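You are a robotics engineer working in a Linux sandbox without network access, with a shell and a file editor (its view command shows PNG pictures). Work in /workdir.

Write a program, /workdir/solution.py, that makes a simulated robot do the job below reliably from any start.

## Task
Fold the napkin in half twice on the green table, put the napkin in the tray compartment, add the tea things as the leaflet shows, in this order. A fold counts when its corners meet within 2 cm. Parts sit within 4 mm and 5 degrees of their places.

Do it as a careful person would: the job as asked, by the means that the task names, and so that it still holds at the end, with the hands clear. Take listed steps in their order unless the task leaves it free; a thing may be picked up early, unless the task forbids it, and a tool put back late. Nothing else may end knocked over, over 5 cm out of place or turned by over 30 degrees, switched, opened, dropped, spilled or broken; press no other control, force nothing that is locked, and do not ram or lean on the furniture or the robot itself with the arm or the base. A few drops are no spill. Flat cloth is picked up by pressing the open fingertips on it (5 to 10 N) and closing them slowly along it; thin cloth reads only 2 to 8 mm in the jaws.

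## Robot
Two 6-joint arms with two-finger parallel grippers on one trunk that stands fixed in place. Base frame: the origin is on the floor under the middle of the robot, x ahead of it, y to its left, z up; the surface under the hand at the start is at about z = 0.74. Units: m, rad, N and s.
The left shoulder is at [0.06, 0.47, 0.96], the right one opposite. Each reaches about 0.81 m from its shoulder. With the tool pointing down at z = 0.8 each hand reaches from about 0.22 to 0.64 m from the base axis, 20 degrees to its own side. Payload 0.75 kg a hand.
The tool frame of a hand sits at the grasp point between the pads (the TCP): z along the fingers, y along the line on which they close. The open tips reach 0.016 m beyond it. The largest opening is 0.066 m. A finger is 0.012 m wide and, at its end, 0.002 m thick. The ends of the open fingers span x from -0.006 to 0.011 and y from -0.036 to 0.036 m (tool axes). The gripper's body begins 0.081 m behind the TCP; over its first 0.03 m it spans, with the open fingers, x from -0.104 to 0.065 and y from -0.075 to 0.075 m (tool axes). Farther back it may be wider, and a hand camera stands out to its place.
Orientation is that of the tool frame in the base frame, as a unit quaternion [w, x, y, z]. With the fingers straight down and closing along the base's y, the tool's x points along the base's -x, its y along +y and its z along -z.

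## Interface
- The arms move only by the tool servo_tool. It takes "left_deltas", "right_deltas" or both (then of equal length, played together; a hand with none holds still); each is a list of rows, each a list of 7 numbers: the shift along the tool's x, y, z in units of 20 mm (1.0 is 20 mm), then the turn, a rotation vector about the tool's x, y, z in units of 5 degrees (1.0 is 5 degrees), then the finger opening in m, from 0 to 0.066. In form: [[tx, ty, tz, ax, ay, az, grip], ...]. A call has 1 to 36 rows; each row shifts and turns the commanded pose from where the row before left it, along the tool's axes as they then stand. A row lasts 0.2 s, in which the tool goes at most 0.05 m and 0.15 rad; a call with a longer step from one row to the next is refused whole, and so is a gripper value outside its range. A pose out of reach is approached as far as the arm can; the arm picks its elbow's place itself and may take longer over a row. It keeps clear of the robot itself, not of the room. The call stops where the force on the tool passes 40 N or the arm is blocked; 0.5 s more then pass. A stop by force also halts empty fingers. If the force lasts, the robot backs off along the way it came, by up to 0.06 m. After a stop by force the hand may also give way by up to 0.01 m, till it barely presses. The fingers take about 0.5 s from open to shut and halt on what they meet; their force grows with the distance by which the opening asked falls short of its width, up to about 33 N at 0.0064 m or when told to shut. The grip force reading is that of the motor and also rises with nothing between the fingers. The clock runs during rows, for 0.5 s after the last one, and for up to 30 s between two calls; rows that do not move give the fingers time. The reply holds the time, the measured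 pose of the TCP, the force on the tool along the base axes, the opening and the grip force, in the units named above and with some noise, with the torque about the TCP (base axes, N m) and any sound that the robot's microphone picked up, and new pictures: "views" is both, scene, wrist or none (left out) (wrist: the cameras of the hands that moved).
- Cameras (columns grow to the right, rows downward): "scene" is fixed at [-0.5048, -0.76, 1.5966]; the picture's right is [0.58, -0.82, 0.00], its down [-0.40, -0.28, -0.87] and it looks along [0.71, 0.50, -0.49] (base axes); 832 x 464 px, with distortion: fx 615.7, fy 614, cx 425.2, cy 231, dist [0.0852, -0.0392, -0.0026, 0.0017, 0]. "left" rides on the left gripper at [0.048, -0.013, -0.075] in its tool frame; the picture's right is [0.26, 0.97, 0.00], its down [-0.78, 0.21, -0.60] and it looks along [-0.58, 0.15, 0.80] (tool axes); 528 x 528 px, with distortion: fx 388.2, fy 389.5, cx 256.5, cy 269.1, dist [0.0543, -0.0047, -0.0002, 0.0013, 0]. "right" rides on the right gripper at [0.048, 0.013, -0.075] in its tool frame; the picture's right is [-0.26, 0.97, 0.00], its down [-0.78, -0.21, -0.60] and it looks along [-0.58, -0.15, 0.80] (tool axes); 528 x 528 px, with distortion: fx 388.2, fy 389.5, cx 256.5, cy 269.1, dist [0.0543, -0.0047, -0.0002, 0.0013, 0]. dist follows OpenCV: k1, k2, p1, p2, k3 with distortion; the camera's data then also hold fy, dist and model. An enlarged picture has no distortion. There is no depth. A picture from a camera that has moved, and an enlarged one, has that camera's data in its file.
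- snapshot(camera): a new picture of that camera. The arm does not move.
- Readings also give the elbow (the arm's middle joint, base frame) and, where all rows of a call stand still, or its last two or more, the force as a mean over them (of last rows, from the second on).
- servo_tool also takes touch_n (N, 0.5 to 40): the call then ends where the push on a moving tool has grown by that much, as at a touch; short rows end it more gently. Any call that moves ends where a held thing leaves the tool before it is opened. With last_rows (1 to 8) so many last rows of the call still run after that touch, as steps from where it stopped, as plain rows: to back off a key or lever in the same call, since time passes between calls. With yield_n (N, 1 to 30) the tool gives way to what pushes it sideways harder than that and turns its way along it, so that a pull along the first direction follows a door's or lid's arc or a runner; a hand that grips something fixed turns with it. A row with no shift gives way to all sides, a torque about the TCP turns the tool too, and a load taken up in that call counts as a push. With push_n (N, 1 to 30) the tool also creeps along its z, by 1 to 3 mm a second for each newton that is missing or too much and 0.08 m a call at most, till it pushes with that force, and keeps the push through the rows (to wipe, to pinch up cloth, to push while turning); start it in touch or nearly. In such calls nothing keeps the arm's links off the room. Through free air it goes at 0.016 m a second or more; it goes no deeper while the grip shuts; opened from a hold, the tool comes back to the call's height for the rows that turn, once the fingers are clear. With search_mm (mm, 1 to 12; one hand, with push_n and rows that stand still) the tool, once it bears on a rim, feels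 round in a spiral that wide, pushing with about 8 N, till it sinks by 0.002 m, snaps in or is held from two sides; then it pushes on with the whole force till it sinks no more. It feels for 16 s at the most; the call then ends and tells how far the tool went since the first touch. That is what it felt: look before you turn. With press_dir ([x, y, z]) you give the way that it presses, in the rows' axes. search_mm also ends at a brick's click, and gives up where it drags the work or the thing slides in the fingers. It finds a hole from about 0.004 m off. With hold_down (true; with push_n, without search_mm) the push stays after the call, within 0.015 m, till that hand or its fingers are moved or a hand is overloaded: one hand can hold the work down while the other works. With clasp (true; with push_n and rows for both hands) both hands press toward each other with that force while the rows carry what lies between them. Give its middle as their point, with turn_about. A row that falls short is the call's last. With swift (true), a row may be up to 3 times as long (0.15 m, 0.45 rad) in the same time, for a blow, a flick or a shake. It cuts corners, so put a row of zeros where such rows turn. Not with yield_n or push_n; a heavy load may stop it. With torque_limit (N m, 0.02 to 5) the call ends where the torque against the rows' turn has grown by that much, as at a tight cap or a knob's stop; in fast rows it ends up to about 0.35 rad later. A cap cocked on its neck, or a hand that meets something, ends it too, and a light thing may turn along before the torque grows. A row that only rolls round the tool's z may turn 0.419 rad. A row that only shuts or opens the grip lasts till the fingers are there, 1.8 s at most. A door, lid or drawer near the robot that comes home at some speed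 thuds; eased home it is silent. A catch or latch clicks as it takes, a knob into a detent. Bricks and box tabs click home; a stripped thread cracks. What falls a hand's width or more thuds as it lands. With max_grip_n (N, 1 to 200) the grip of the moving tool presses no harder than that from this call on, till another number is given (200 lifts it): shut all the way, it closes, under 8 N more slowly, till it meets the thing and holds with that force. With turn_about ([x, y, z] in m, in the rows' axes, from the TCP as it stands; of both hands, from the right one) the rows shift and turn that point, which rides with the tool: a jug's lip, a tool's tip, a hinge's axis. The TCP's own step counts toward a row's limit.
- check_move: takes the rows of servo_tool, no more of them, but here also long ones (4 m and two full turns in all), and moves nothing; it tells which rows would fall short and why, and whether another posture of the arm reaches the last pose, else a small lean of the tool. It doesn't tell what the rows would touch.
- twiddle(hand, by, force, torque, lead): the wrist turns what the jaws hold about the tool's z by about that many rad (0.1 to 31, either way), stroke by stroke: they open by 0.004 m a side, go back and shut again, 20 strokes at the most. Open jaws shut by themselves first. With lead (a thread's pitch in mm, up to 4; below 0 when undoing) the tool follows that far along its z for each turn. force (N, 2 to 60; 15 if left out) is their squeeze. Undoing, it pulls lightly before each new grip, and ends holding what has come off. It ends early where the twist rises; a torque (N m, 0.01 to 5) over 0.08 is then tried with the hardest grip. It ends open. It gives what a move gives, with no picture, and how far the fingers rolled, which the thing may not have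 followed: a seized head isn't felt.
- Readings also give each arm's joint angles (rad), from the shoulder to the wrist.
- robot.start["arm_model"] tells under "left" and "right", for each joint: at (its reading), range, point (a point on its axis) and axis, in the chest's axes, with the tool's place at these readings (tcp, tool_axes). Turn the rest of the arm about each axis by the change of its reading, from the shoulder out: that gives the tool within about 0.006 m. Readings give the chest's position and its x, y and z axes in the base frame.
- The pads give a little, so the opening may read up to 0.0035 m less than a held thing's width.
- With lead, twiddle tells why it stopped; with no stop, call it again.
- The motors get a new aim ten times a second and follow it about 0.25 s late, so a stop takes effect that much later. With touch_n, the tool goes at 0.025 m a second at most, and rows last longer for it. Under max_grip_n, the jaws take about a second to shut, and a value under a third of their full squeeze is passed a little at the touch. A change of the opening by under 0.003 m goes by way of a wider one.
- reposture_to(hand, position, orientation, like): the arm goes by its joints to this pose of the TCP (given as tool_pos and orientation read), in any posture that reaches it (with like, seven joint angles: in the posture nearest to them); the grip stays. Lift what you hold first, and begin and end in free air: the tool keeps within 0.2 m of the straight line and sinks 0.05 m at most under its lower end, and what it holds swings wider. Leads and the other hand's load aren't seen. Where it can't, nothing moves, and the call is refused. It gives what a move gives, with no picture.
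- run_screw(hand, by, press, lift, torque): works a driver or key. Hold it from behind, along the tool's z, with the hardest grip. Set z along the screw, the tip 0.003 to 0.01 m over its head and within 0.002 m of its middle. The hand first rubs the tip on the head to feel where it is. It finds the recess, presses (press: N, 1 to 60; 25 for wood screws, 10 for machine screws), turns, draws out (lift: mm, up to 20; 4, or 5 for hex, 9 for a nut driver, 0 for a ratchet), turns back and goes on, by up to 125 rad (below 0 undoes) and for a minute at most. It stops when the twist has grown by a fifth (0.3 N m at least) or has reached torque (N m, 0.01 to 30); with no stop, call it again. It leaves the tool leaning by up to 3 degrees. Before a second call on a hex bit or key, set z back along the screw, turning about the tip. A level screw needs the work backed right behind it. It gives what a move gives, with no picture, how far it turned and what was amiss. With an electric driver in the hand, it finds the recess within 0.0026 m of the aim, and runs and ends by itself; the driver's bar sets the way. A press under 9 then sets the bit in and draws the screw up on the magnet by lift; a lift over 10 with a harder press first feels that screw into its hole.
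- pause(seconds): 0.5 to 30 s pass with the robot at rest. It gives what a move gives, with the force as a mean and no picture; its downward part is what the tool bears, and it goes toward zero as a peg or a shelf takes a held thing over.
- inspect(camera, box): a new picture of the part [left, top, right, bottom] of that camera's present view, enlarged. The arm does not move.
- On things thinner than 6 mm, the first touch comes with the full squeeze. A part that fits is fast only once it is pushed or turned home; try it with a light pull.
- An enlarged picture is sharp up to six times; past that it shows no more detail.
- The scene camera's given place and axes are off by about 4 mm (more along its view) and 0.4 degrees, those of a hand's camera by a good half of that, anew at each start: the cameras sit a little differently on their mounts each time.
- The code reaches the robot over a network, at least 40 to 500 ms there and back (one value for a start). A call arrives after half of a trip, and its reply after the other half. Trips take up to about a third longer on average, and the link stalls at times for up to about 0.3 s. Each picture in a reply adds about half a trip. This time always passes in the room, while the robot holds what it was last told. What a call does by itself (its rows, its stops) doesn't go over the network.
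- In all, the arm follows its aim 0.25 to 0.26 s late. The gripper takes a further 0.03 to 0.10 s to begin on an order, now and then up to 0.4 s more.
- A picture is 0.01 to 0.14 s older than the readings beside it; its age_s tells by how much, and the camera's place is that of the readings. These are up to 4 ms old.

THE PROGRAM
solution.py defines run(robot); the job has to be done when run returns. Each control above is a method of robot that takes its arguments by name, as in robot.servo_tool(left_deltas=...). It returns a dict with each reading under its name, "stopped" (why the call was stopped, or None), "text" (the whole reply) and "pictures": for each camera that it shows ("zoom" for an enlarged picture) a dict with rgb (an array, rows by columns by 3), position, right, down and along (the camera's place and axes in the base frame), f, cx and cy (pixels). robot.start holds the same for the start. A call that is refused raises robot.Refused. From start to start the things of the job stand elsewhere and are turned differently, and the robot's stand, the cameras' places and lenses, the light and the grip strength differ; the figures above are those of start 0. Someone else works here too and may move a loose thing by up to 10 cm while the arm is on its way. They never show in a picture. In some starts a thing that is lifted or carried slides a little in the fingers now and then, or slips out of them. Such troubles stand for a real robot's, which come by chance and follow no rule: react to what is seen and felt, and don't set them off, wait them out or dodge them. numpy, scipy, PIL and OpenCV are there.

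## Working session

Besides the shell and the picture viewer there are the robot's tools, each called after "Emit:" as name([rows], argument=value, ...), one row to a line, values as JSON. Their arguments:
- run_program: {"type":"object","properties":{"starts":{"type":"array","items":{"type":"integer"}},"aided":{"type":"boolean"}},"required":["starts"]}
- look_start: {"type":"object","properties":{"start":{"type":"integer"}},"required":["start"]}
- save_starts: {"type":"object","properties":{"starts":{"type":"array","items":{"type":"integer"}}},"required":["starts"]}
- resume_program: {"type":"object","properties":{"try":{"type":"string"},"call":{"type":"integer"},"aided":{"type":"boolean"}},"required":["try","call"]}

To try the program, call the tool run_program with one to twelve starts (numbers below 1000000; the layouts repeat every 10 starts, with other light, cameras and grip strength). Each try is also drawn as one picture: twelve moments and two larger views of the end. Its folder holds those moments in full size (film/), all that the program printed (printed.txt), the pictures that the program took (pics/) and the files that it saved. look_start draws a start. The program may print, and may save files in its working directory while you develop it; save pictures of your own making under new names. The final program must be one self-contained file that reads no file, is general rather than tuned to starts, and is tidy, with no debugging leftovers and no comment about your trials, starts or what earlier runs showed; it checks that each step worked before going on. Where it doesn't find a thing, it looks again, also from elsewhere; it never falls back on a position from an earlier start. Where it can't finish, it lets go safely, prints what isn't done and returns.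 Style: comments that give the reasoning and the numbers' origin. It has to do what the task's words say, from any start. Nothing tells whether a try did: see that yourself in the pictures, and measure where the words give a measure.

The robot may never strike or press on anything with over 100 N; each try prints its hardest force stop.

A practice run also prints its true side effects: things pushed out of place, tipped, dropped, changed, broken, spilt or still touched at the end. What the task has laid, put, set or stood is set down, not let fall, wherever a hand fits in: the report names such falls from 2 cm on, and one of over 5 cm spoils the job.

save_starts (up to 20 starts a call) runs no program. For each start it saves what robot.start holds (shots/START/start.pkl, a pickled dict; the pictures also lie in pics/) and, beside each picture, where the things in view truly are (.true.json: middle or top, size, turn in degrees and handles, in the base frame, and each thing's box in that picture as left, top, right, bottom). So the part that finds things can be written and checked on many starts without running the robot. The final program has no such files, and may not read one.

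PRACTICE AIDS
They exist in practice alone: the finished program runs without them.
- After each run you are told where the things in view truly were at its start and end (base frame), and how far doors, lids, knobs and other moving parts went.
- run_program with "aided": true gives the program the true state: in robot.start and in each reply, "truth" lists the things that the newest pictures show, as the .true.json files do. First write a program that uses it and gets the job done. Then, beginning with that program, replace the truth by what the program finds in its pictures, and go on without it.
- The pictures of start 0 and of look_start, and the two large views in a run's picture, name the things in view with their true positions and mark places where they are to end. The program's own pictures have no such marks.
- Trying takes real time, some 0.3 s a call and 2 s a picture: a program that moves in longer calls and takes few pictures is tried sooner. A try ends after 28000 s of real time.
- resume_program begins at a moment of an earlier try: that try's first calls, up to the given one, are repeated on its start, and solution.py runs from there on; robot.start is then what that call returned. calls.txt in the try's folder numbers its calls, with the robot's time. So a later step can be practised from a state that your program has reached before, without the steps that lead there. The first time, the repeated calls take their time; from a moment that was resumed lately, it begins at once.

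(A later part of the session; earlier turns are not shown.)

```bash
cd /workdir/dev; ls; wc -l src/*.py; cat src/a_geom.py src/b_arm.py
```

```text
M.npy
cal.py
cl.py
corners.py
dbg.py
e1.py
e10b.py
e11b.py
e12b.py
e13b.py
e14b.py
e15b.py
e16b.py
e17b.py
e18b.py
e19b.py
e2.py
e20b.py
e21b.py
e22b.py
e23b.py
e24b.py
e25b.py
e26b.py
e27b.py
e3.py
e4.py
e5.py
e6.py
e7.py
e8.py
e9b.py
f.sh
fit.py
fits.py
hooks.py
last.sh
lib.py
lib0.py
logs.sh
mk.sh
mont.py
off.py
shapetest.py
src
src_041
stages.py
tp.pkl
truepose.py
var.sh
  146 src/a_geom.py
  363 src/b_arm.py
  177 src/c_calib.py
  230 src/d_see.py
   61 src/e_tray.py
  287 src/f_napkin.py
  326 src/g_tea.py
 1590 total
from itertools import combinations

import cv2
import numpy as np

UP = np.array([0.0, 0.0, 1.0])
OPEN = 0.066                     # the largest opening of the jaws
TIP = np.array([0.003, 0.0, 0.016])  # midway between the fingers' ends, in tool axes
SIDE = {"left": 1.0, "right": -1.0}


class Trouble(Exception):
    """A step could not be done; the text says which and why."""


# ---------------------------------------------------------------- geometry

def norm(v):
    return float(np.linalg.norm(v))


def unit(v):
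    return v / np.maximum(np.linalg.norm(v, axis=-1, keepdims=True), 1e-12)


def turn(vector):
    """The rotation matrix of a rotation vector."""
    return cv2.Rodrigues(np.asarray(vector, float))[0]


def turn_of(matrix):
    """The rotation vector of a rotation matrix."""
    return cv2.Rodrigues(np.ascontiguousarray(matrix))[0].ravel()


def along(degrees):
    return np.array([np.cos(np.radians(degrees)), np.sin(np.radians(degrees)), 0.0])


def bearing(v):
    return float(np.degrees(np.arctan2(v[1], v[0])))


def wrap(degrees, period=360.0):
    return (degrees + period / 2) % period - period / 2


def at_height(point, z):
    return np.array([point[0], point[1], z], float)


def attitude(heading, lean=0.0):
    """Tool axes for fingers that point down, lean toward the heading and close across it.

    The hand's camera then looks toward the heading, too. Both are in degrees."""
    return turn(UP * np.radians(heading)) @ turn([0, -np.radians(lean), 0]) @ np.diag([-1.0, 1, -1])


def best_fit(misfit, x, tolerance, rounds=6, prior=None, spread=None):
    """Gauss-Newton fit in which misfits far beyond the tolerance count ever less.

    The parameters are drawn toward prior (the first guess if left out) by their spread."""
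    x = np.array(x, float)
    prior = x.copy() if prior is None else prior
    pull = np.ones(len(x)) if spread is None else np.asarray(spread, float) ** -2.0
    for _ in range(rounds):
        now = misfit(x)
        slopes = np.array([(misfit(x + step) - now) / 1e-5 for step in 1e-5 * np.eye(len(x))])
        weights = 1 / (1 + (now / max(tolerance, 1.5 * np.median(np.abs(now)))) ** 2)
        x -= np.linalg.solve(slopes * weights @ slopes.T + np.diag(pull),
                             slopes * weights @ now + pull * (x - prior))
    return x


class Grid:
    """A level raster on which pictures are laid out as if seen from straight above."""

    def __init__(self, middle, half, step):
        self.step, self.size = step, int(round(2 * half / step)) + 1
        self.origin = np.asarray(middle, float) - [half, half, 0]

    def point(self, cell):
        cell = np.asarray(cell, float)
        return self.origin + self.step * np.concatenate([cell, 0 * cell[..., :1]], -1)

    def cell(self, point):
        return (np.asarray(point)[..., :2] - self.origin[:2]) / self.step

    def points(self):
        return self.point(np.stack(np.meshgrid(*[np.arange(self.size)] * 2), -1))

    def disc(self, diameter):
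        size = int(diameter / self.step) | 1
        return cv2.getStructuringElement(cv2.MORPH_ELLIPSE, (size, size))


class View:
    """A picture, its lens, and its camera's pose both as read and as corrected."""

    def __init__(self, camera, picture):
        self.camera = camera
        self.rgb = np.asarray(picture["rgb"], np.float32)
        self.focal = np.array([picture["f"], picture.get("fy", picture["f"])], float)
        self.centre = np.array([picture["cx"], picture["cy"]], float)
        self.dist = np.array(picture.get("dist", np.zeros(5)), float)
        u, _, v = np.linalg.svd(np.array([picture[k] for k in ("right", "down", "along")], float).T)
        self.read = (np.array(picture["position"], float), u @ v)
        self.place, self.axes = self.read
        self.joints = None       # of the arm that carries the camera
        self.clear = np.ones(self.rgb.shape[:2], np.float32)  # 0 where the robot hides the view

    def balance(self, white):
        """Take out the colour cast. The 8 keeps the grain of dark pixels out of the logarithms."""
        self.rgb = self.rgb / white
        self.logs = np.log(cv2.GaussianBlur(self.rgb, (0, 0), 0.7) + 8)
        self.hues = None

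    def project(self, points, pose=None):
        place, axes = pose or (self.place, self.axes)
        c = (np.asarray(points, float) - place) @ axes
        x, y = (c[..., k] / np.maximum(c[..., 2], 1e-3) for k in (0, 1))
        k1, k2, p1, p2, k3 = self.dist
        r2 = np.minimum(x * x + y * y, 1.5)  # the lens formula only holds inside the picture
        radial = 1 + r2 * (k1 + r2 * (k2 + r2 * k3))
        xc, yc = np.clip(x, -1.3, 1.3), np.clip(y, -1.3, 1.3)
        u = x * radial + 2 * p1 * xc * yc + p2 * (r2 + 2 * xc * xc)
        v = y * radial + 2 * p2 * xc * yc + p1 * (r2 + 2 * yc * yc)
        return np.stack([u, v], -1) * self.focal + self.centre

    def sample(self, pixels, image=None):
        """The image's values at a 2-d array of pixels; 0 outside the picture."""
        pixels = np.clip(pixels, -9999, 9999).astype(np.float32)
        return cv2.remap(self.rgb if image is None else image, pixels, None, cv2.INTER_LINEAR)

    def from_above(self, grid):
        """The picture laid out on the grid, and which cells it really shows."""
        pixels = self.project(grid.points())
        return self.sample(pixels), self.sample(pixels, self.clear) > 0.99

    def normals(self, points, tangents, pose=None):
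        """Pixels of outline points, and the directions across the outline there."""
        pixels = self.project(points, pose)
        run = unit(self.project(points + 1e-4 * unit(tangents), pose) - pixels)
        return pixels, np.stack([-run[..., 1], run[..., 0]], -1)


# ---------------------------------------------------------------- one arm

# A finger's corners in tool axes, y counted from the jaw's face, and boxes round the hand's
# rail, body and two cameras. They come from the robot's description and from pictures.
FINGER = 1e-3 * np.array([[8.1, 0, 15.7], [8.1, 2.9, 15.7], [-1.6, 0, 15.7], [-1.6, 2.9, 15.7],
                          [12.1, 11.5, -4.5], [12.1, 0, -4.5], [-8.8, 0, -4.5],
                          [22, 31, -50], [22, 8, -50], [-25, 6, -50], [-25, 31, -50]])
HAND = 1e-3 * np.array([[[-25, -75, -111], [25, 75, -75]], [[-38, -38, -230], [38, 38, -81]],
                        [[25, -32, -125], [68, 32, -68]], [[-125, -45, -155], [-25, 45, -85]]])


def box_corners(low, high):
    return np.array([[x, y, z] for x in (low[0], high[0]) for y in (low[1], high[1]) for z in (low[2], high[2])])


class Arm:
    """An arm's kinematics, the errors of its readings and the play that friction gives it."""

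    JOINTS = [0, 1, 3, 4, 5, 6]  # of the seven angles that are read, the third is always 0
    # Likely sizes of the errors, after the robot's description: six joint zeros (rad), sag of
    # four joints (rad per m of lever), and the camera's shift (m) and turn (rad) on its mount.
    SPREAD = np.r_[0.02, 0.015, 0.015, 0.05, 0.04, 0.06, [0.02] * 4, [0.003] * 3, [0.005] * 3]
    # N m per rad, from how the force reading grows as the command sinks into the table.
    STIFFNESS = np.array([230.0, 230, 230, 80, 80, 80])

    def __init__(self, name, start):
        self.name = name
        model = start["arm_model"][name]
        chest = np.round(start["chest position"], 3)  # the trunk stands upright and still
        self.zero = np.array(model["at"])[self.JOINTS]
        self.limits = np.array(model["range"])[self.JOINTS]
        self.pivots = np.array(model["point"])[self.JOINTS] + chest
        self.hinges = unit(np.array(model["axis"])[self.JOINTS])
        self.tcp = np.array(model["tcp"]) + chest
        u, _, v = np.linalg.svd(np.array(model["tool_axes"]).T)
        self.tool_axes = u @ v
        self.shoulder = self.pivots[1]
        self.errors = np.zeros(len(self.SPREAD))
        self.push = 0.0          # the force with which the tool is to press down
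        self.bias = np.zeros(6)  # by how much commands have to differ from the angles wanted
        self.update(start)
        self.grip = OPEN if self.width > 0.06 else self.width
        self.restart(*self.chain(self.joints - self.droop(self.joints))[:2])

    def update(self, reply):
        self.width = float(reply[self.name + "_grip_width"])
        self.squeeze = float(reply[self.name + "_grip_force"])
        self.force = np.array(reply[self.name + "_force"], float)
        self.elbow = np.array(reply[self.name + "_elbow"], float)
        # The angles are rounded to 1 mrad, the position to 0.1 mm, so the latter refines them.
        joints = np.array(reply[self.name + "_joint angles"], float)[self.JOINTS]
        position, _, jacobian = self.chain(joints)
        self.joints = joints + np.linalg.pinv(jacobian[:3]) @ (reply[self.name + "_tool_pos"] - position)

    def chain(self, joints):
        """The tool's position, axes and Jacobian at these angles."""
        rotation, shift, hinges, pivots = np.eye(3), np.zeros(3), [], []
        for hinge, pivot, angle in zip(self.hinges, self.pivots, joints - self.zero):
            hinges.append(rotation @ hinge)
            pivots.append(rotation @ pivot + shift)
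            step = turn(hinge * angle)
            shift = shift + rotation @ (pivot - step @ pivot)
            rotation = rotation @ step
        position = rotation @ self.tcp + shift
        jacobian = np.hstack([np.cross(hinges, position - np.array(pivots)), hinges]).T
        return position, rotation @ self.tool_axes, jacobian

    def solve(self, position, axes, joints):
        """The angles, near the given ones, that put the tool at this pose."""
        for _ in range(60):
            p, r, jacobian = self.chain(joints)
            miss = np.r_[position - p, turn_of(axes @ r.T)]
            if norm(miss) < 3e-5:
                return joints
            step = np.linalg.solve(jacobian.T @ jacobian + 1e-6 * np.eye(6), jacobian.T @ miss)
            joints = joints + step * min(1.0, 0.4 / norm(step))
        raise Trouble(f"the {self.name} hand can't reach {np.round(position, 3)}")

    def misread(self, joints, errors=None):
        """By how much the true angles exceed these readings."""
        errors = self.errors if errors is None else errors
        return errors[:6] - np.r_[0, errors[6:10], 0] * self.chain(joints)[2][2]

    def pose(self, joints=None, errors=None):
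        """Where the tool truly is."""
        joints = self.joints if joints is None else joints
        return self.chain(joints + self.misread(joints, errors))[:2]

    def mount(self, view, errors=None):
        """The camera's true place and axes in the tool's frame."""
        errors = self.errors if errors is None else errors
        p, r, _ = self.chain(view.joints)
        return r.T @ (view.read[0] - p) + errors[10:13], turn(errors[13:]) @ r.T @ view.read[1]

    def camera_pose(self, view, errors=None):
        p, r = self.pose(view.joints, errors)
        place, axes = self.mount(view, errors)
        return p + r @ place, r @ axes

    def fingers(self):
        """The corners of both fingers."""
        p, r = self.pose()
        return [p + ((FINGER + [0, self.width / 2, 0]) * [1, side, 1]) @ r.T for side in (1, -1)]

    def links(self):
        """The corners of boxes round the hand's body and round the forearm."""
        p, r = self.pose()
        cube = box_corners(-0.035 * np.ones(3), 0.035 * np.ones(3))
        return [p + box_corners(*box) @ r.T for box in HAND] + [np.r_[p - 0.2 * r[:, 2] + cube, self.elbow + cube]]

    def outward(self, point):
        """The heading from the shoulder to this point."""
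        return bearing(np.asarray(point)[:2] - self.shoulder[:2])

    def reaches(self, position, axes):
        """Whether the pose is reached 0.04 rad off the joints' ends and with a bent elbow."""
        wrist = position - 0.2 * axes[:, 2]  # the wrist's centre is 0.2 m behind the TCP
        if not 0.17 < norm(wrist - self.shoulder) < 0.594:  # 0.606 m with the arm stretched
            return False
        seed = np.array([0, 0.6, 1.3, 0, 1.3, 0.0])
        seed[0] = self.hinges[0, 2] * np.radians(self.outward(wrist))
        seed[5] = self.hinges[0, 2] * np.radians(wrap(self.outward(wrist) + 90 - bearing(axes[:, 1])))
        try:
            joints = self.solve(position, axes, seed)
        except Trouble:
            return False
        joints = joints - self.misread(joints)
        inside = (joints > self.limits[:, 0] + 0.04) & (joints < self.limits[:, 1] - 0.04)
        return bool(inside.all() and joints[4] > 0.25)  # a straight wrist is singular

    def least_lean(self, points, heading, offset=TIP):
        """The smallest lean with which the tool's point at offset reaches all points, or None."""
        for lean in range(0, 66, 3):
            axes = attitude(heading, lean)
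            if all(self.reaches(p - axes @ offset, axes) for p in points):
                return lean
        return None

    def stretched(self, point, axes, offset=TIP, hinge=None):
        """The pose with the tool's point at offset on this point, tilted as far as reach demands."""
        outward = np.cross(along(self.outward(point)), UP)
        hinge = outward if hinge is None else hinge * np.sign(hinge @ outward)
        for angle in np.radians(np.arange(0, 46, 2.5)):
            tilted = turn(hinge * angle) @ axes
            if self.reaches(point - tilted @ offset, tilted):
                return point - tilted @ offset, tilted
        raise Trouble(f"the {self.name} hand can't reach {np.round(point, 3)}")

    # A joint only starts to move once its command is ahead of it by its play, and the
    # shoulder also droops under the arm's weight. Both were measured by comparing commands
    # with readings all over the workspace; both grow with the shoulder's lever.

    def droop(self, joints):
        return np.array([0, 0.05 * abs(self.chain(joints)[2][2, 1]), 0, 0, 0, 0])

    def play(self, joints):
        """A sixth less than the measured play, so that corrections don't overshoot."""
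        lever = min(abs(self.chain(joints)[2][2, 1]), 0.58)
        return np.array([0.0025, 0.004 + 0.028 * lever, 0.0062, 0.001, 0.003, 0.002])

    def restart(self, position, axes):
        """Take this as the commanded pose, with the joints anywhere in their play."""
        self.command = (position, axes)
        self.aim = self.solve(position, axes, self.joints)
        self.goal, self.ahead = self.joints, np.zeros(6)

    def settle(self):
        """At rest in free air: plan on from where the arm is, and allow for what it is off."""
        self.goal = self.joints
        self.bias = self.aim - self.goal + self.droop(self.goal) - self.ahead * self.play(self.goal)

    def command_for(self, position, axes):
        """The pose to command next, so that the tool truly gets to the given one."""
        misread = self.misread(self.goal)
        goal = self.solve(position, axes, self.goal + misread) - misread
        # The play is crossed within two encoder counts (3 mrad) of a joint's turning back.
        self.ahead = np.clip(self.ahead + (goal - self.goal) / 0.0015, -1, 1)
        self.goal = goal
        self.aim = (goal + self.bias - self.droop(goal) + self.ahead * self.play(goal)
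                    - self.push * self.chain(goal)[2][2] / self.STIFFNESS)
        return self.chain(self.aim)[:2]


def between(a, b, share):
    """The pose this share of the way from a to b."""
    return a[0] + share * (b[0] - a[0]), a[1] @ turn(share * turn_of(a[1].T @ b[1]))


def steps_between(a, b, shift, angle):
    return max(1, int(np.ceil(max(norm(b[0] - a[0]) / shift, norm(turn_of(a[1].T @ b[1])) / angle))))


# ---------------------------------------------------------------- the whole robot

class Rig:
    """Moves the hands to true poses and takes pictures with true camera poses."""

    def __init__(self, robot):
        self.robot = robot
        self.left, self.right = Arm("left", robot.start), Arm("right", robot.start)
        self.arms = {"left": self.left, "right": self.right}
        self.scene_errors = np.zeros(6)
        self.scene = View("scene", robot.start["pictures"]["scene"])
        self.table = 0.74        # roughly, as told; the calibration measures it
        self.white = {}          # what white looks like to each camera

    def take(self, reply):
        for arm in self.arms.values():
            arm.update(reply)

    def move(self, paths, speed=0.15, grip=None, rest=0, free=True, **options):
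        """Take hands through their lists of poses together; returns why it stopped, if it did.

        grip is the opening to reach by the end. free=False says that the hand ends up touching
        something: the lag is then a push, and must not be taken for an error to correct."""
        last = {arm: arm.pose(arm.goal) for arm in paths}
        plan = {arm: [arm.command] for arm in paths}
        before = {arm: (arm.goal, arm.ahead, arm.aim) for arm in paths}
        try:
            for poses in zip(*paths.values()):
                goals = dict(zip(paths, poses))
                count = max(steps_between(last[a], goals[a], 0.2 * speed, 0.12) for a in paths)
                for k in range(1, count + 1):
                    elbows = {a: a.goal[2] for a in paths}
                    ends = {a: a.command_for(*between(last[a], goals[a], k / count)) for a in paths}
                    # Crossing the play can make a step too long for one row (0.05 m, 0.15 rad).
                    # A nearly straight elbow has to turn slowly, or its friction reads as a blow.
                    parts = max(max(steps_between(plan[a][-1], ends[a], 0.049, 0.147),
                                    1 + int(abs(a.goal[2] / elbows[a] - 1) / 0.15)) for a in paths)
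                    for arm, commands in plan.items():
                        commands += [between(commands[-1], ends[arm], (j + 1) / parts) for j in range(parts)]
                last = goals
        except Trouble:
            for arm in paths:
                arm.goal, arm.ahead, arm.aim = before[arm]
            raise
        rows = {}
        for arm, commands in plan.items():
            grips = np.linspace(arm.grip, arm.grip if grip is None else grip, len(commands))
            rows[arm] = list(zip(commands, grips))[1:]
            rows[arm] += rows[arm][-1:] * rest
        stopped = self.play(rows, **options)
        if free and not stopped:
            for arm in paths:
                arm.settle()
        return stopped

    def go(self, paths, speed=0.15, **options):
        """Like move, but sees it through: friction, or cloth that settles in the jaws, can
        set off a stop, so it goes on twice more, at half the speed each time."""
        for _ in range(3):
            arm = next(iter(paths))
            way = [arm.pose()] + paths[arm]
            if not self.move(paths, speed, **options):
                return
            here = arm.pose()[0]
            leg = int(np.argmin([norm(a[0] - here) + norm(b[0] - here) - norm(a[0] - b[0])
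                                 for a, b in zip(way, way[1:])]))
            paths, speed = {a: path[leg:] for a, path in paths.items()}, speed / 2
        raise Trouble("something is in a hand's way")

    def play(self, rows, **options):
        """Send rows of (commanded pose, opening), at most 36 in a call."""
        for first in range(0, len(next(iter(rows.values()))), 36):
            deltas, ways = {}, {}
            for arm in rows:
                ways[arm] = [arm.command]
                deltas[arm.name + "_deltas"] = []
                for (position, axes), grip in rows[arm][first:first + 36]:
                    p, r = arm.command
                    row = np.r_[r.T @ (position - p) / 0.02, np.degrees(turn_of(r.T @ axes)) / 5,
                                np.clip(grip, 0, OPEN)]
                    deltas[arm.name + "_deltas"].append(row.round(6).tolist())
                    arm.command, arm.grip = (position, axes), row[6]
                    ways[arm].append(arm.command)
            reply = self.robot.servo_tool(**deltas, **options)
            self.take(reply)
            if reply["stopped"]:
                # The command is now the reading, or lies on its way as far as the tool has got.
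                for arm, way in ways.items():
                    if rows[arm][0][1] != rows[arm][-1][1]:
                        arm.grip = arm.width  # the jaws were on their way, too
                    p, r, _ = arm.chain(arm.joints)
                    near = [between(a, b, s) for a, b in zip(way, way[1:]) for s in np.linspace(0, 1, 11)]
                    if "measured one" in reply["stopped"]:
                        near = [(p, r)]
                    arm.restart(*min(near, key=lambda c: norm(c[0] - p) + 0.1 * norm(turn_of(r.T @ c[1]))))
                return reply["stopped"]
        return None

    def fingers(self, arms, opening, rows=1, rest=2, poses=None, **options):
        """Bring the jaws to this opening over so many rows; the hands stay, or go to the poses."""
        plan = {arm: [] for arm in arms}
        for arm in arms:
            start = arm.pose(arm.goal)
            for row, grip in enumerate(np.linspace(arm.grip, opening, rows + 1)[1:]):
                share = min(1.0, (row + 2) / rows)  # the soft arm needs a row's lead over the jaws
                plan[arm].append((arm.command_for(*between(start, poses[arm], share)) if poses else arm.command, grip))
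            plan[arm] += plan[arm][-1:] * rest
        return self.play(plan, **options)

    def press(self, arms, force, rest=1):
        """Where the tools are, bring their downward push to this force over three rows.

        Each joint is wound up by its own share of the load, so the tool neither tilts nor skids."""
        rows = {arm: [] for arm in arms}
        for arm in arms:
            pose = arm.pose(arm.goal)
            for arm.push in np.linspace(arm.push, force, 4)[1:]:
                rows[arm].append((arm.command_for(*pose), arm.grip))
            rows[arm] += rows[arm][-1:] * rest
        return self.play(rows)

    def trim(self, goals, within=0.001, tries=4):
        """Repeat the move to a pose in free air until the readings say that the tool is there."""
        for _ in range(tries):
            off = {arm: [goal] for arm, goal in goals.items()
                   if norm((arm.pose()[0] - goal[0]) * [1, 1, 0.5]) > within}
            if not off or self.move(off, speed=0.02, rest=1):
                return

    def park(self, *arms):
        """Raise hands (both, if none is named) out of the way, in front of their shoulders."""
        self.go({arm: [(at_height(arm.shoulder + [0.24, 0, 0], self.table + 0.3), attitude(0))]
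                 for arm in arms or self.arms.values()}, speed=0.2)

    def locate(self, view):
        """Give a view its camera's true pose."""
        if view.camera == "scene":
            view.place = view.read[0] + self.scene_errors[:3]
            view.axes = turn(self.scene_errors[3:]) @ view.read[1]
        else:
            view.place, view.axes = self.arms[view.camera].camera_pose(view)

    def look(self, camera, around=None, half=0.2):
        """A new picture; the scene camera's is enlarged to the square round a point if given."""
        if camera == "scene" and around is not None:
            box = self.scene.project(around + half * np.array([[1, 1, 0], [1, -1, 0], [-1, -1, 0], [-1, 1, 0]]))
            size = np.array(self.scene.rgb.shape[1::-1])
            low = np.clip(box.min(0), 0, size - 60)
            high = np.clip(box.max(0), low + 60, size)
            reply = self.robot.inspect(camera=camera, box=[int(v) for v in (*low, *high)])
            view = View(camera, reply["pictures"]["zoom"])
        else:
            view = View(camera, self.robot.snapshot(camera=camera)["pictures"][camera])
        if camera in self.arms:
            view.joints = self.arms[camera].joints
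        view.balance(self.white.get(camera, 1.0))
        self.locate(view)
        self.mask_robot(view)
        return view

    def mask_robot(self, view):
        """Blank what hands and arms hide in the view."""
        for arm in self.arms.values():
            solids = arm.fingers() if arm.name == view.camera else arm.fingers() + arm.links()
            for corners in solids:
                if ((corners - view.place) @ view.axes[:, 2]).min() > 0.01:
                    hull = cv2.convexHull(view.project(corners).round().astype(np.int32))
                    cv2.fillConvexPoly(view.clear, hull, 0)
                    cv2.polylines(view.clear, [hull], True, 0, 7)
```

```bash
cd /workdir/dev; cat src/c_calib.py src/d_see.py
```

```text
# ---------------------------------------------------------------- calibration
#
# The hands are read up to 6 degrees off, which is centimetres on the table. The fruit slices
# printed on the flat napkin are seen from several postures, and the arms' errors, the cameras'
# errors, the table's height and the slices' places are fitted together.

# Outline of a finger as its hand's camera sees it, measured from pictures: three lines in tool
# axes, y counted from the jaw's face. They are the outer edge, the tip and the inner edge.
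FINGER_EDGES = 1e-3 * np.array([[[12.1, 11.5, -4.5], [8.05, 2.9, 15.5]],
                                [[8.05, 0.0, 15.5], [-1.6, 0.0, 15.6]],
                                [[-1.6, 0.0, 15.6], [-10.6, 2.5, -9.4]]])

# Postures for the left hand (mirrored for the right): the TCP's x and y from the napkin's
# middle, its height, then heading, lean and roll. Every joint has to vary to be told apart.
CALIBRATION_POSES = [(-0.17, 0.13, 0.25, -45, 0, 0), (-0.06, 0.14, 0.20, -50, -18, 0),
                     (0.04, 0.19, 0.17, -115, 0, 0), (-0.06, 0.15, 0.14, -60, 24, 0),
                     (-0.18, 0.13, 0.14, -10, 0, -15), (-0.20, 0.25, 0.16, -62, 5, 12)]


def find_slices(view, middle, half):
    """Round coloured spots on a bright ground: rows of x, y, z, radius and two hue numbers."""
    grid = Grid(middle, half, 0.001)
    image, seen = view.from_above(grid)
    image = cv2.GaussianBlur(image, (0, 0), 0.8)
    # Closing with a square wider than any slice (5 cm) leaves the cloth's own colour.
    ground = cv2.morphologyEx(image, cv2.MORPH_CLOSE, np.ones((61, 61), np.uint8))
    tint = image / np.maximum(ground, 1)
    spots = ((tint.min(2) < 0.74) | ~seen).astype(np.uint8)
    spots = cv2.morphologyEx(spots, cv2.MORPH_CLOSE, grid.disc(0.005))  # across the white spokes
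    found = []
    for contour in cv2.findContours(spots, cv2.RETR_LIST, cv2.CHAIN_APPROX_NONE)[0]:
        hull = cv2.convexHull(contour)
        m = cv2.moments(hull)
        radius = np.sqrt(m["m00"] / np.pi)
        if not 12 < radius < 32 or radius < 0.88 * cv2.minEnclosingCircle(hull)[1]:
            continue
        cell = np.array([m["m10"], m["m01"]]) / m["m00"]
        ring = np.array([along(a)[:2] for a in range(0, 360, 6)])
        rings = (cell + ring * np.array([0.5 * radius, 0.7 * radius, radius + 4])[:, None, None])
        colours = cv2.remap(image, rings.astype(np.float32), None, cv2.INTER_LINEAR)
        white = np.median(colours[2], 0)
        colour = colours[:2].mean((0, 1)) / np.maximum(white, 1)
        whole = np.percentile(colours[2].min(1), 3) > 0.7 * white.min()
        if whole and white.min() > 0.65 * white.max() and colour.max() > 0.7 and np.ptp(colour) > 0.15:
            found.append(np.r_[grid.point(cell), radius * grid.step, np.diff(colour), white])
    return np.reshape(found, (-1, 9))


def finger_shift(arm, view):
    """How far the camera is off its mount, from the outline of the wide open fingers."""
    shares = np.linspace(0.15, 0.85, 8)[:, None]
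    points, tangents = [], []
    for side in (1, -1):
        for a, b in (FINGER_EDGES + [0, OPEN / 2, 0]) * [1, side, 1]:
            points += list(a + shares * (b - a))
            tangents += [side * (b - a)] * len(shares)
    points, tangents = np.array(points), np.array(tangents)
    grey = np.sqrt(cv2.GaussianBlur(view.rgb.max(2), (0, 0), 0.8))
    place, axes = arm.mount(view, 0 * arm.errors)
    shift = np.zeros(3)
    for reach in (30, 12, 4):    # pixels; a millimetre is four of them
        pixels, normals = view.normals(points, tangents, (place + shift, axes))
        line = pixels[:, None] + normals[:, None] * np.arange(-reach, reach, 0.5)[:, None]
        rise = np.gradient(view.sample(line, grey if reach > 4 else grey ** 2), axis=1)
        edges = line[np.arange(len(line)), rise.argmax(1)]
        shift = best_fit(lambda s: ((view.project(points, (place + s, axes)) - edges) * normals).sum(1),
                         shift, 0.5)
    return shift


def match_slices(views, middle, within):
    """Give the slices of all views common numbers; returns their places and the sightings."""
    known, sightings = [], []
    for view in views:
        numbers, slices = [], find_slices(view, middle, 0.3)
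        for spot in slices:
            # Slices of one colour and size lie 15 cm apart, well beyond any error of the arms.
            like = [k for k, other in enumerate(known) if norm(other[:2] - spot[:2]) < within
                    and abs(other[3] - spot[3]) < 0.004 and norm(other[4:6] - spot[4:6]) < 0.17]
            if not like:
                like = [len(known)]
                known.append(spot)
            numbers.append(min(like, key=lambda k: norm(known[k][:2] - spot[:2])))
        sightings.append((view, np.array(numbers, int), slices))
    counts = np.bincount(np.concatenate([s[1] for s in sightings]), minlength=len(known))
    often = counts >= 3
    renumber = np.cumsum(often) - 1
    return (np.reshape(known, (-1, 9))[often, :2],
            [(view, renumber[n[often[n]]], view.project(s[often[n], :3]), s[often[n], 6:])
             for view, n, s in sightings if often[n].sum() >= 3])


def fit_errors(rig, views, middle, within, shifts):
    """Fit all errors to the views. Returns the slices' middle and the worst view's misfit (px)."""
    places, sightings = match_slices(views, at_height(middle, rig.table), within)
    if any(sum(s[0].camera == name for s in sightings) < 4 for name in rig.arms):
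        return middle, np.inf
    n = len(Arm.SPREAD)
    spread = np.r_[Arm.SPREAD, Arm.SPREAD, [0.005] * 3, [0.007] * 3, 0.02]
    prior = np.r_[np.zeros(2 * n + 6), 0.74]
    for k, name in enumerate(rig.arms):
        prior[k * n + 10:k * n + 13], spread[k * n + 10:k * n + 13] = shifts[name], 0.0005

    def misfits(x):
        points = np.c_[x[len(prior):].reshape(-1, 2), np.full(len(places), x[len(prior) - 1])]
        errors = {"left": x[:n], "right": x[n:2 * n], "scene": x[2 * n:2 * n + 6]}
        for view, numbers, pixels, _ in sightings:
            e = errors[view.camera]
            if view.camera == "scene":
                pose = view.read[0] + e[:3], turn(e[3:]) @ view.read[1]
            else:
                pose = rig.arms[view.camera].camera_pose(view, e)
            yield (view.project(points[numbers], pose) - pixels).ravel()

    x = np.r_[rig.left.errors, rig.right.errors, rig.scene_errors, rig.table, places.ravel()]
    x = best_fit(lambda x: np.concatenate(list(misfits(x))), x, 2.0, 5,
                 np.r_[prior, places.ravel()], np.r_[spread, np.ones(places.size)])
    rig.left.errors, rig.right.errors, rig.scene_errors = x[:n], x[n:2 * n], x[2 * n:2 * n + 6]
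    rig.table = x[len(prior) - 1]
    for view in views + [rig.scene]:
        rig.locate(view)
    rig.whites = {name: np.concatenate([s[3] for s in sightings if s[0].camera == name] + [np.zeros((0, 3))])
                  for name in ("left", "right", "scene")}
    worst = max(np.median(np.abs(m)) for m in misfits(x))
    return at_height(x[len(prior):].reshape(-1, 2).mean(0), rig.table), worst


def find_print(rig):
    """The rough middle of the flat napkin, from whichever camera shows enough of its print."""
    for heading in (-50, -20, -80):
        rig.move({arm: [(np.array([0.29, 0.2 * SIDE[name], rig.table + 0.29]),
                         attitude(heading * SIDE[name]))] for name, arm in rig.arms.items()},
                 speed=0.2, grip=OPEN, rest=1)
        for camera in ("right", "left", "scene"):
            slices = find_slices(rig.look(camera), [0.55, 0, rig.table], 0.5)
            if len(slices) >= 8:
                near = np.linalg.norm(slices[:, :3] - np.median(slices[:, :3], 0), axis=1) < 0.25
                return (slices[near, :3].min(0) + slices[near, :3].max(0)) / 2
    raise Trouble("no flat napkin was found")


def calibrate(rig):
    """Calibrate arms and cameras on the flat napkin; returns its middle."""
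    for _ in range(3):
        middle, views = find_print(rig), []
        for x, y, z, heading, lean, roll in CALIBRATION_POSES:
            goals = {}
            for name, arm in rig.arms.items():
                side = SIDE[name]
                axes = attitude(side * heading, lean) @ turn([np.radians(side * roll), 0, 0])
                position = middle + [x, side * y, z]
                for _ in range(20):
                    if arm.reaches(position, axes):
                        goals[arm] = [(position, axes)]
                        break
                    position = position - 0.015 * along(arm.outward(position))
            rig.move(goals, speed=0.2, rest=2)
            views += [rig.look(arm.name) for arm in goals]
        rig.park()
        views.append(rig.look("scene", middle))
        shifts = {name: np.median([finger_shift(arm, v) for v in views if v.camera == name], 0)
                  for name, arm in rig.arms.items()}
        # The second round finds the slices anew, in pictures that are now laid out truly.
        for within in (0.065, 0.012):
            middle, worst = fit_errors(rig, views, middle, within, shifts)
        # A view that fits worse than this means that the napkin was moved meanwhile.
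        if worst < 3.0:
            for name, whites in rig.whites.items():
                if len(whites):
                    rig.white[name] = np.median(whites / whites.mean(1)[:, None], 0).astype(np.float32)
            return middle
        for arm in rig.arms.values():
            arm.errors = 0 * arm.errors
        rig.scene_errors, rig.table = np.zeros(6), 0.74
    raise Trouble("the cameras could not be calibrated on the napkin")




# ---------------------------------------------------------------- seeing round things
#
# A colour is told by its hue, (log red/green, log blue/green) after white balance on the
# napkin, which shade and exposure hardly change. The hues were measured in pictures.

HUES = {"grey": (0.0, 0.0), "table": (-0.19, -0.09), "pink": (0.20, 0.06), "gold": (0.13, -0.49),
        "yellow": (0.10, -0.74), "lime": (-0.32, -0.56), "green": (-0.62, -0.24), "wood": (0.27, -0.42)}

# Tones: weights on log red, green and blue whose sum falls on the way out across an outline.
# Glossy things mirror what is round them, so on most outlines any change of colour counts.
GREEN, DARK, ANY = (-0.8, 0.8, 0), (-0.3, -0.3, -0.3), (0, 0, 0)

# How far a rough pose may be off along x, y, z (m) and about them (rad).
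STANDING = [0.01, 0.01, 0.001, 1e-4, 1e-4, 1e-4]
UPRIGHT = [0.01, 0.01, 0.01, 1e-4, 1e-4, 1e-4]
LOOSE = [0.004, 0.004, 0.004, 0.06, 0.06, 1e-4]
FALLEN = [0.02, 0.02, 0.004, 0.05, 0.05, 0.3]


def coloured(view, names):
    """1 for the pixels whose nearest hue is one of those named, else 0."""
    if names in ("dark", "bright"):
        dark = view.logs[..., 1] < np.percentile(view.logs[::4, ::4, 1], 70) - 0.6
        return np.float32(dark == (names == "dark"))
    if view.hues is None:
        hue = view.logs[..., ::2] - view.logs[..., 1:2]
        view.hues = np.argmin([((hue - np.float32(h)) ** 2).sum(2) for h in HUES.values()], 0)
    return np.float32([name in names.split() for name in HUES])[view.hues]


def ring(count):
    angles = 2 * np.pi * (np.arange(count) + 0.5) / count
    return np.c_[np.cos(angles), np.sin(angles), np.zeros(count)]


class Shape:
    """A round thing, given in mm from the middle of its foot.

    drums: (radius, bottom, top, tone) of the cylinders that make it up; those with a tone show
    an outline. circles: (radius, height, tone) of lines seen from above. patches: (inner and
    outer radius, height, hues) of level rings by which it is recognised standing. grips: the
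    (height, width) where the pads hold it, standing and fallen. fallen: its tilt and hues then."""

    def __init__(self, drums, circles, patches=(), grips=((0, 0),), fallen=(90, "")):
        self.drums = [(r / 1e3, a / 1e3, b / 1e3, tone) for r, a, b, tone in drums]
        self.circles = [(r / 1e3, z / 1e3, tone) for r, z, tone in circles]
        self.patches = [(a / 1e3, b / 1e3, z / 1e3, hues) for a, b, z, hues in patches]
        self.grips, self.fallen = np.array(grips) / 1e3, fallen
        self.grip, self.width = self.grips[0]
        self.radius = max(x[0] for x in self.drums + self.circles)

    def points(self, pose):
        """Points round all its edges."""
        return pose[0] + np.concatenate([r * ring(16) + z * UP for r, *ends, _ in self.drums for z in ends]) @ pose[1].T

    def hides(self, points, eye, margin):
        """Which points the shape, grown by the margin, hides from the eye; all in its own frame."""
        way = points[:, None] + unit(eye - points)[:, None] * np.geomspace(5e-4, 0.2, 70)[:, None]
        off_axis, z = np.hypot(way[..., 0], way[..., 1]), way[..., 2]
        hidden = np.zeros(len(points), bool)
        for radius, bottom, top, _ in self.drums:
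            hidden |= ((off_axis < radius + margin) & (z > bottom - margin) & (z < top + margin)).any(1)
        return hidden

    def outline(self, eye):
        """Points of the lines seen from the eye, a way out across the line at each, and its tone."""
        lines, around = [], ring(48)
        for radius, z, tone in self.circles:
            lines.append((radius * around + z * UP, around, tone))
        for radius, bottom, top, tone in self.drums:
            if tone is None:
                continue
            # An edge belongs to the outline where either the wall shows or the end, but not both.
            facing = around @ eye > radius
            for z, end_shows in ((bottom, eye[2] < bottom), (top, eye[2] > top)):
                edge = around[facing != end_shows]
                lines.append((radius * edge + z * UP, edge, tone))
            if facing.any():
                heights = np.arange(bottom + 0.003, top - 0.002, 0.004)[:, None]
                for side in (1, -1):
                    out = along(bearing(eye) + side * np.degrees(np.arccos(radius / norm(eye[:2]))))
                    lines.append((radius * out + heights * UP, out + 0 * heights, tone))
        points, outs, tones = (np.concatenate([line[k] + 0 * line[0] for line in lines]) for k in range(3))
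        shown = ~self.hides(points, eye, -0.0004)
        return points[shown], outs[shown], tones[shown]


def find_edges(view, pixels, normals, tones, reach):
    """Along each normal, the place within reach (px) where the tone falls most, and by how much."""
    steps = np.arange(-reach - 2, reach + 2.1, 0.5)
    line = pixels[:, None] + normals[:, None] * steps[:, None]
    logs, clear = view.sample(line, view.logs), view.sample(line, view.clear) > 0.99
    change = logs[:, :-6] - logs[:, 6:] + logs[:, 2:-4] - logs[:, 4:-2]
    size = np.linalg.norm(change - 0.75 * change.mean(2, keepdims=True), axis=2)  # hue counts more than light
    fall = np.where(tones.any(1)[:, None], (change * tones[:, None]).sum(2), size) * clear[:, :-6] * clear[:, 6:]
    # Of two falls that are both plain, the one nearer to the expected place is the likelier.
    best = 1 + (np.tanh(fall / 0.6) * (1 - 0.3 * (steps[3:-3] / reach) ** 2))[:, 1:-1].argmax(1)
    rows = np.arange(len(line))
    for _ in range(3):
        best = np.clip(best + fall[rows[:, None], best[:, None] + [-1, 0, 1]].argmax(1) - 1, 1, fall.shape[1] - 2)
    a, b, c = (fall[rows, best + k] for k in (-1, 0, 1))
    offset = steps[3 + best] + 0.5 * np.clip((c - a) / np.maximum(4 * b - 2 * a - 2 * c, 1e-6), -1, 1)
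    return pixels + normals * offset[:, None], b, clear[:, len(steps) // 2 + np.arange(-4, 5)].all(1)


def fit_shape(view, shape, pose, spread, others=(), reach=0.008):
    """Fit the outline to the picture, from a rough pose (foot, axes) that may be off by spread.

    others are (shape, pose) of things that may hide it. Returns the pose, the share of the
    outline that could show, and the share of that which does."""
    x = np.zeros(6)

    def posed(x):
        axes = turn(x[3:]) @ pose[1]
        return pose[0] + x[:3] + shape.grip * (pose[1] - axes)[:, 2], axes

    scale = view.focal[0] / norm(pose[0] + pose[1][:, 2] * shape.height - view.place)  # px per m
    for width in np.maximum(np.round(scale * reach * np.array([1, 0.5, 0.25, 0.12])), 3):
        foot, axes = posed(x)
        points, outs, tones = shape.outline((view.place - foot) @ axes)
        placed = foot + points @ axes.T
        pixels = view.project(placed)
        # A line runs round the axis or, where that is seen end on, along it.
        runs = np.cross(UP, outs) @ axes.T
        sight = unit(placed - view.place)
        edgewise = np.abs((sight * (outs @ axes.T)).sum(1)) < 1e-3
        normals = view.normals(placed, np.where(edgewise[:, None], axes[:, 2], runs))[1]
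        normals *= np.sign(((view.project(placed + 1e-3 * outs @ axes.T) - pixels) * normals).sum(1))[:, None]
        edges, falls, shown = find_edges(view, pixels, normals, tones, width)
        for other, (p, r) in others:
            shown &= ~other.hides((placed - p) @ r, (view.place - p) @ r, 0.002)
        good = shown & (falls > 0.09)
        if good.sum() < 10:
            return pose, shown.mean(), 0.0

        def misfit(x):
            foot, axes = posed(x)
            return ((view.project(foot + points[good] @ axes.T) - edges[good]) * normals[good]).sum(1)

        # Neighbouring points err alike, so each counts as if it were 3 pixels uncertain.
        x = best_fit(lambda x: misfit(x) / 3, x, 0.2, 3, np.zeros(6), spread)
    fitting = np.abs(misfit(x)) < max(1.2, 0.0005 * scale)
    view.dbg = (edges[good], fitting, points[good], outs[good], normals[good], tones[good])
    return posed(x), shown.mean(), fitting.sum() / shown.sum()


# The tea things and the tray's recesses, measured in close pictures.
SHAPES = {
    "beaker": Shape([(30, 2, 90, ANY)], [(26.5, 90, ANY)],
                    [(27, 30, 90, "pink"), (8, 23, 90, "grey")], [(72, 60), (52, 60)], (90, "pink")),
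    "strainer": Shape([(29, 49.5, 65, ANY), (22, 1, 50, ANY)], [(24.5, 65.5, DARK)],
                      [(0, 22, 65, "dark"), (25.5, 28.5, 65, "bright"), (25.5, 28.5, 65, "grey")],
                      [(61, 58), (57, 58)], (81, "grey")),
    "panda lid": Shape([(30, 7.5, 10, ANY), (23, 0, 7.5, None), (12, 16, 39, None)], [],
                       [(17, 28, 9, "pink"), (0, 9, 27, "grey")], [(28, 24), (9, 60)], (130, "pink")),
    "caddy": Shape([(25, 47.5, 62.5, ANY), (24.5, 1, 48, GREEN)], [],
                   [(0, 12, 63, "gold wood"), (16, 23, 63, "gold wood")], [(52, 50), (36, 49)],
                   (90, "green lime gold")),
    "sugar pot": Shape([(24, 2, 52, ANY)], [(20.5, 52, ANY)],
                       [(21, 24, 52, "yellow gold"), (0, 17, 52, "grey")], [(41, 48), (32, 48)],
                       (90, "yellow gold")),
    "sugar lid": Shape([(24, 5.5, 8, ANY), (19, 0, 5.5, None), (8.7, 23, 26, ANY), (5, 8, 30, None)], [],
                       [(12, 22, 8, "yellow gold"), (0, 6, 25, "lime green")], [(26, 17), (7, 48)],
                       (130, "yellow gold")),
}
RECESS_SHAPES = {"left": Shape([], [(30.7, 24, DARK)]), "middle": Shape([], [(25.8, 24, DARK)]),
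                 "right": Shape([], [(24.8, 24, DARK)])}


def peaks(grid, score, least):
    """The places and heights of a score's three highest peaks, as far as they pass least."""
    for _ in range(3):
        _, best, _, cell = cv2.minMaxLoc(score)
        if best > least:
            yield grid.point(cell), best
        cv2.circle(score, cell, round(0.025 / grid.step), 0, -1)


def find_standing(view, shape, middle, spread=STANDING):
    """Poses, each with how sure it is, in which the view shows the shape standing on a level."""
    grid = Grid(middle, 0.34, 0.002)
    radii = grid.step * np.hypot(*np.mgrid[-20:21, -20:21])
    score = 1.0
    for inner, outer, height, hues in shape.patches:
        kernel = np.float32((radii >= inner) & (radii <= outer))
        shown = view.sample(view.project(grid.points() + height * UP), coloured(view, hues) * view.clear)
        score = score * cv2.filter2D(shown, -1, kernel / kernel.sum(), borderType=cv2.BORDER_CONSTANT)
    for place, height in peaks(grid, cv2.GaussianBlur(score, (0, 0), 0.7), 0.15):
        pose, shown, fit = fit_shape(view, shape, (place, np.eye(3)), spread, reach=0.005)
        NOTE2(pose, height, shown, fit)
        if shown > 0.4 and fit > 0.55:
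            yield height * fit, pose


def find_fallen(view, shape, middle):
    """Poses, each with how sure it is, in which the view shows the shape fallen over on a level."""
    tilt, hues = shape.fallen
    tilted = turn([0, np.radians(tilt), 0])
    bulk = np.mean([z for drum in shape.drums[:2] for z in drum[1:3]]) * tilted[:, 2]
    grid = Grid(middle - shape.points((-bulk, tilted))[:, 2].min() * UP, 0.34, 0.002)
    shown = view.sample(view.project(grid.points()), coloured(view, hues) * view.clear)
    # A blot of its colour about 5 cm across, with another colour round it.
    for place, _ in peaks(grid, cv2.GaussianBlur(shown, (0, 0), 8) - cv2.GaussianBlur(shown, (0, 0), 20), 0.3):
        for heading in range(0, 360, 20):
            spin = turn(UP * np.radians(heading))
            pose, shown, fit = fit_shape(view, shape, (place - spin @ bulk, spin @ tilted), FALLEN, reach=0.012)
            NOTE2(pose, _, shown, fit)
            if shown > 0.7 and fit > 0.65:
                yield fit * shown, pose


def refit(view, shape, pose, spread, others=()):
    """Like fit_shape, for a thing that is mostly where it is expected but may be 15 mm off."""
    fits = [fit_shape(view, shape, pose, spread, others, reach) for reach in (0.003, 0.008, 0.016)]
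    return fits[np.argmax([fit[2] - 0.03 * k for k, fit in enumerate(fits)])]


def find_face(view, pose):
    """The panda lid's pose with its x axis where the panda looks, going by its ears and eyes."""
    marks = 1e-3 * np.array([(0, y, 35) for y in (-10, -8, -6, 6, 8, 10)] + [(10.8, y, 28.5) for y in (-4.6, 4.6)])
    head = pose[0] + 0.027 * pose[1][:, 2]
    light = cv2.GaussianBlur(view.rgb[..., 0], (0, 0), 0.001 * view.focal[0] / norm(head - view.place))
    axes = np.array([pose[1] @ turn(UP * np.radians(angle)) for angle in range(360)])
    points = pose[0] + marks @ axes.transpose(0, 2, 1)
    shades = view.sample(view.project(points), light)
    # The ears stand up and always show; the eyes only do on the camera's side of the head.
    shown = ((unit(points - head) @ unit(view.place - head)) > 0.1) | (marks[:, 0] == 0)
    return pose[0], axes[((0.6 * np.median(shades) - shades) * shown).sum(1).argmax()]
```

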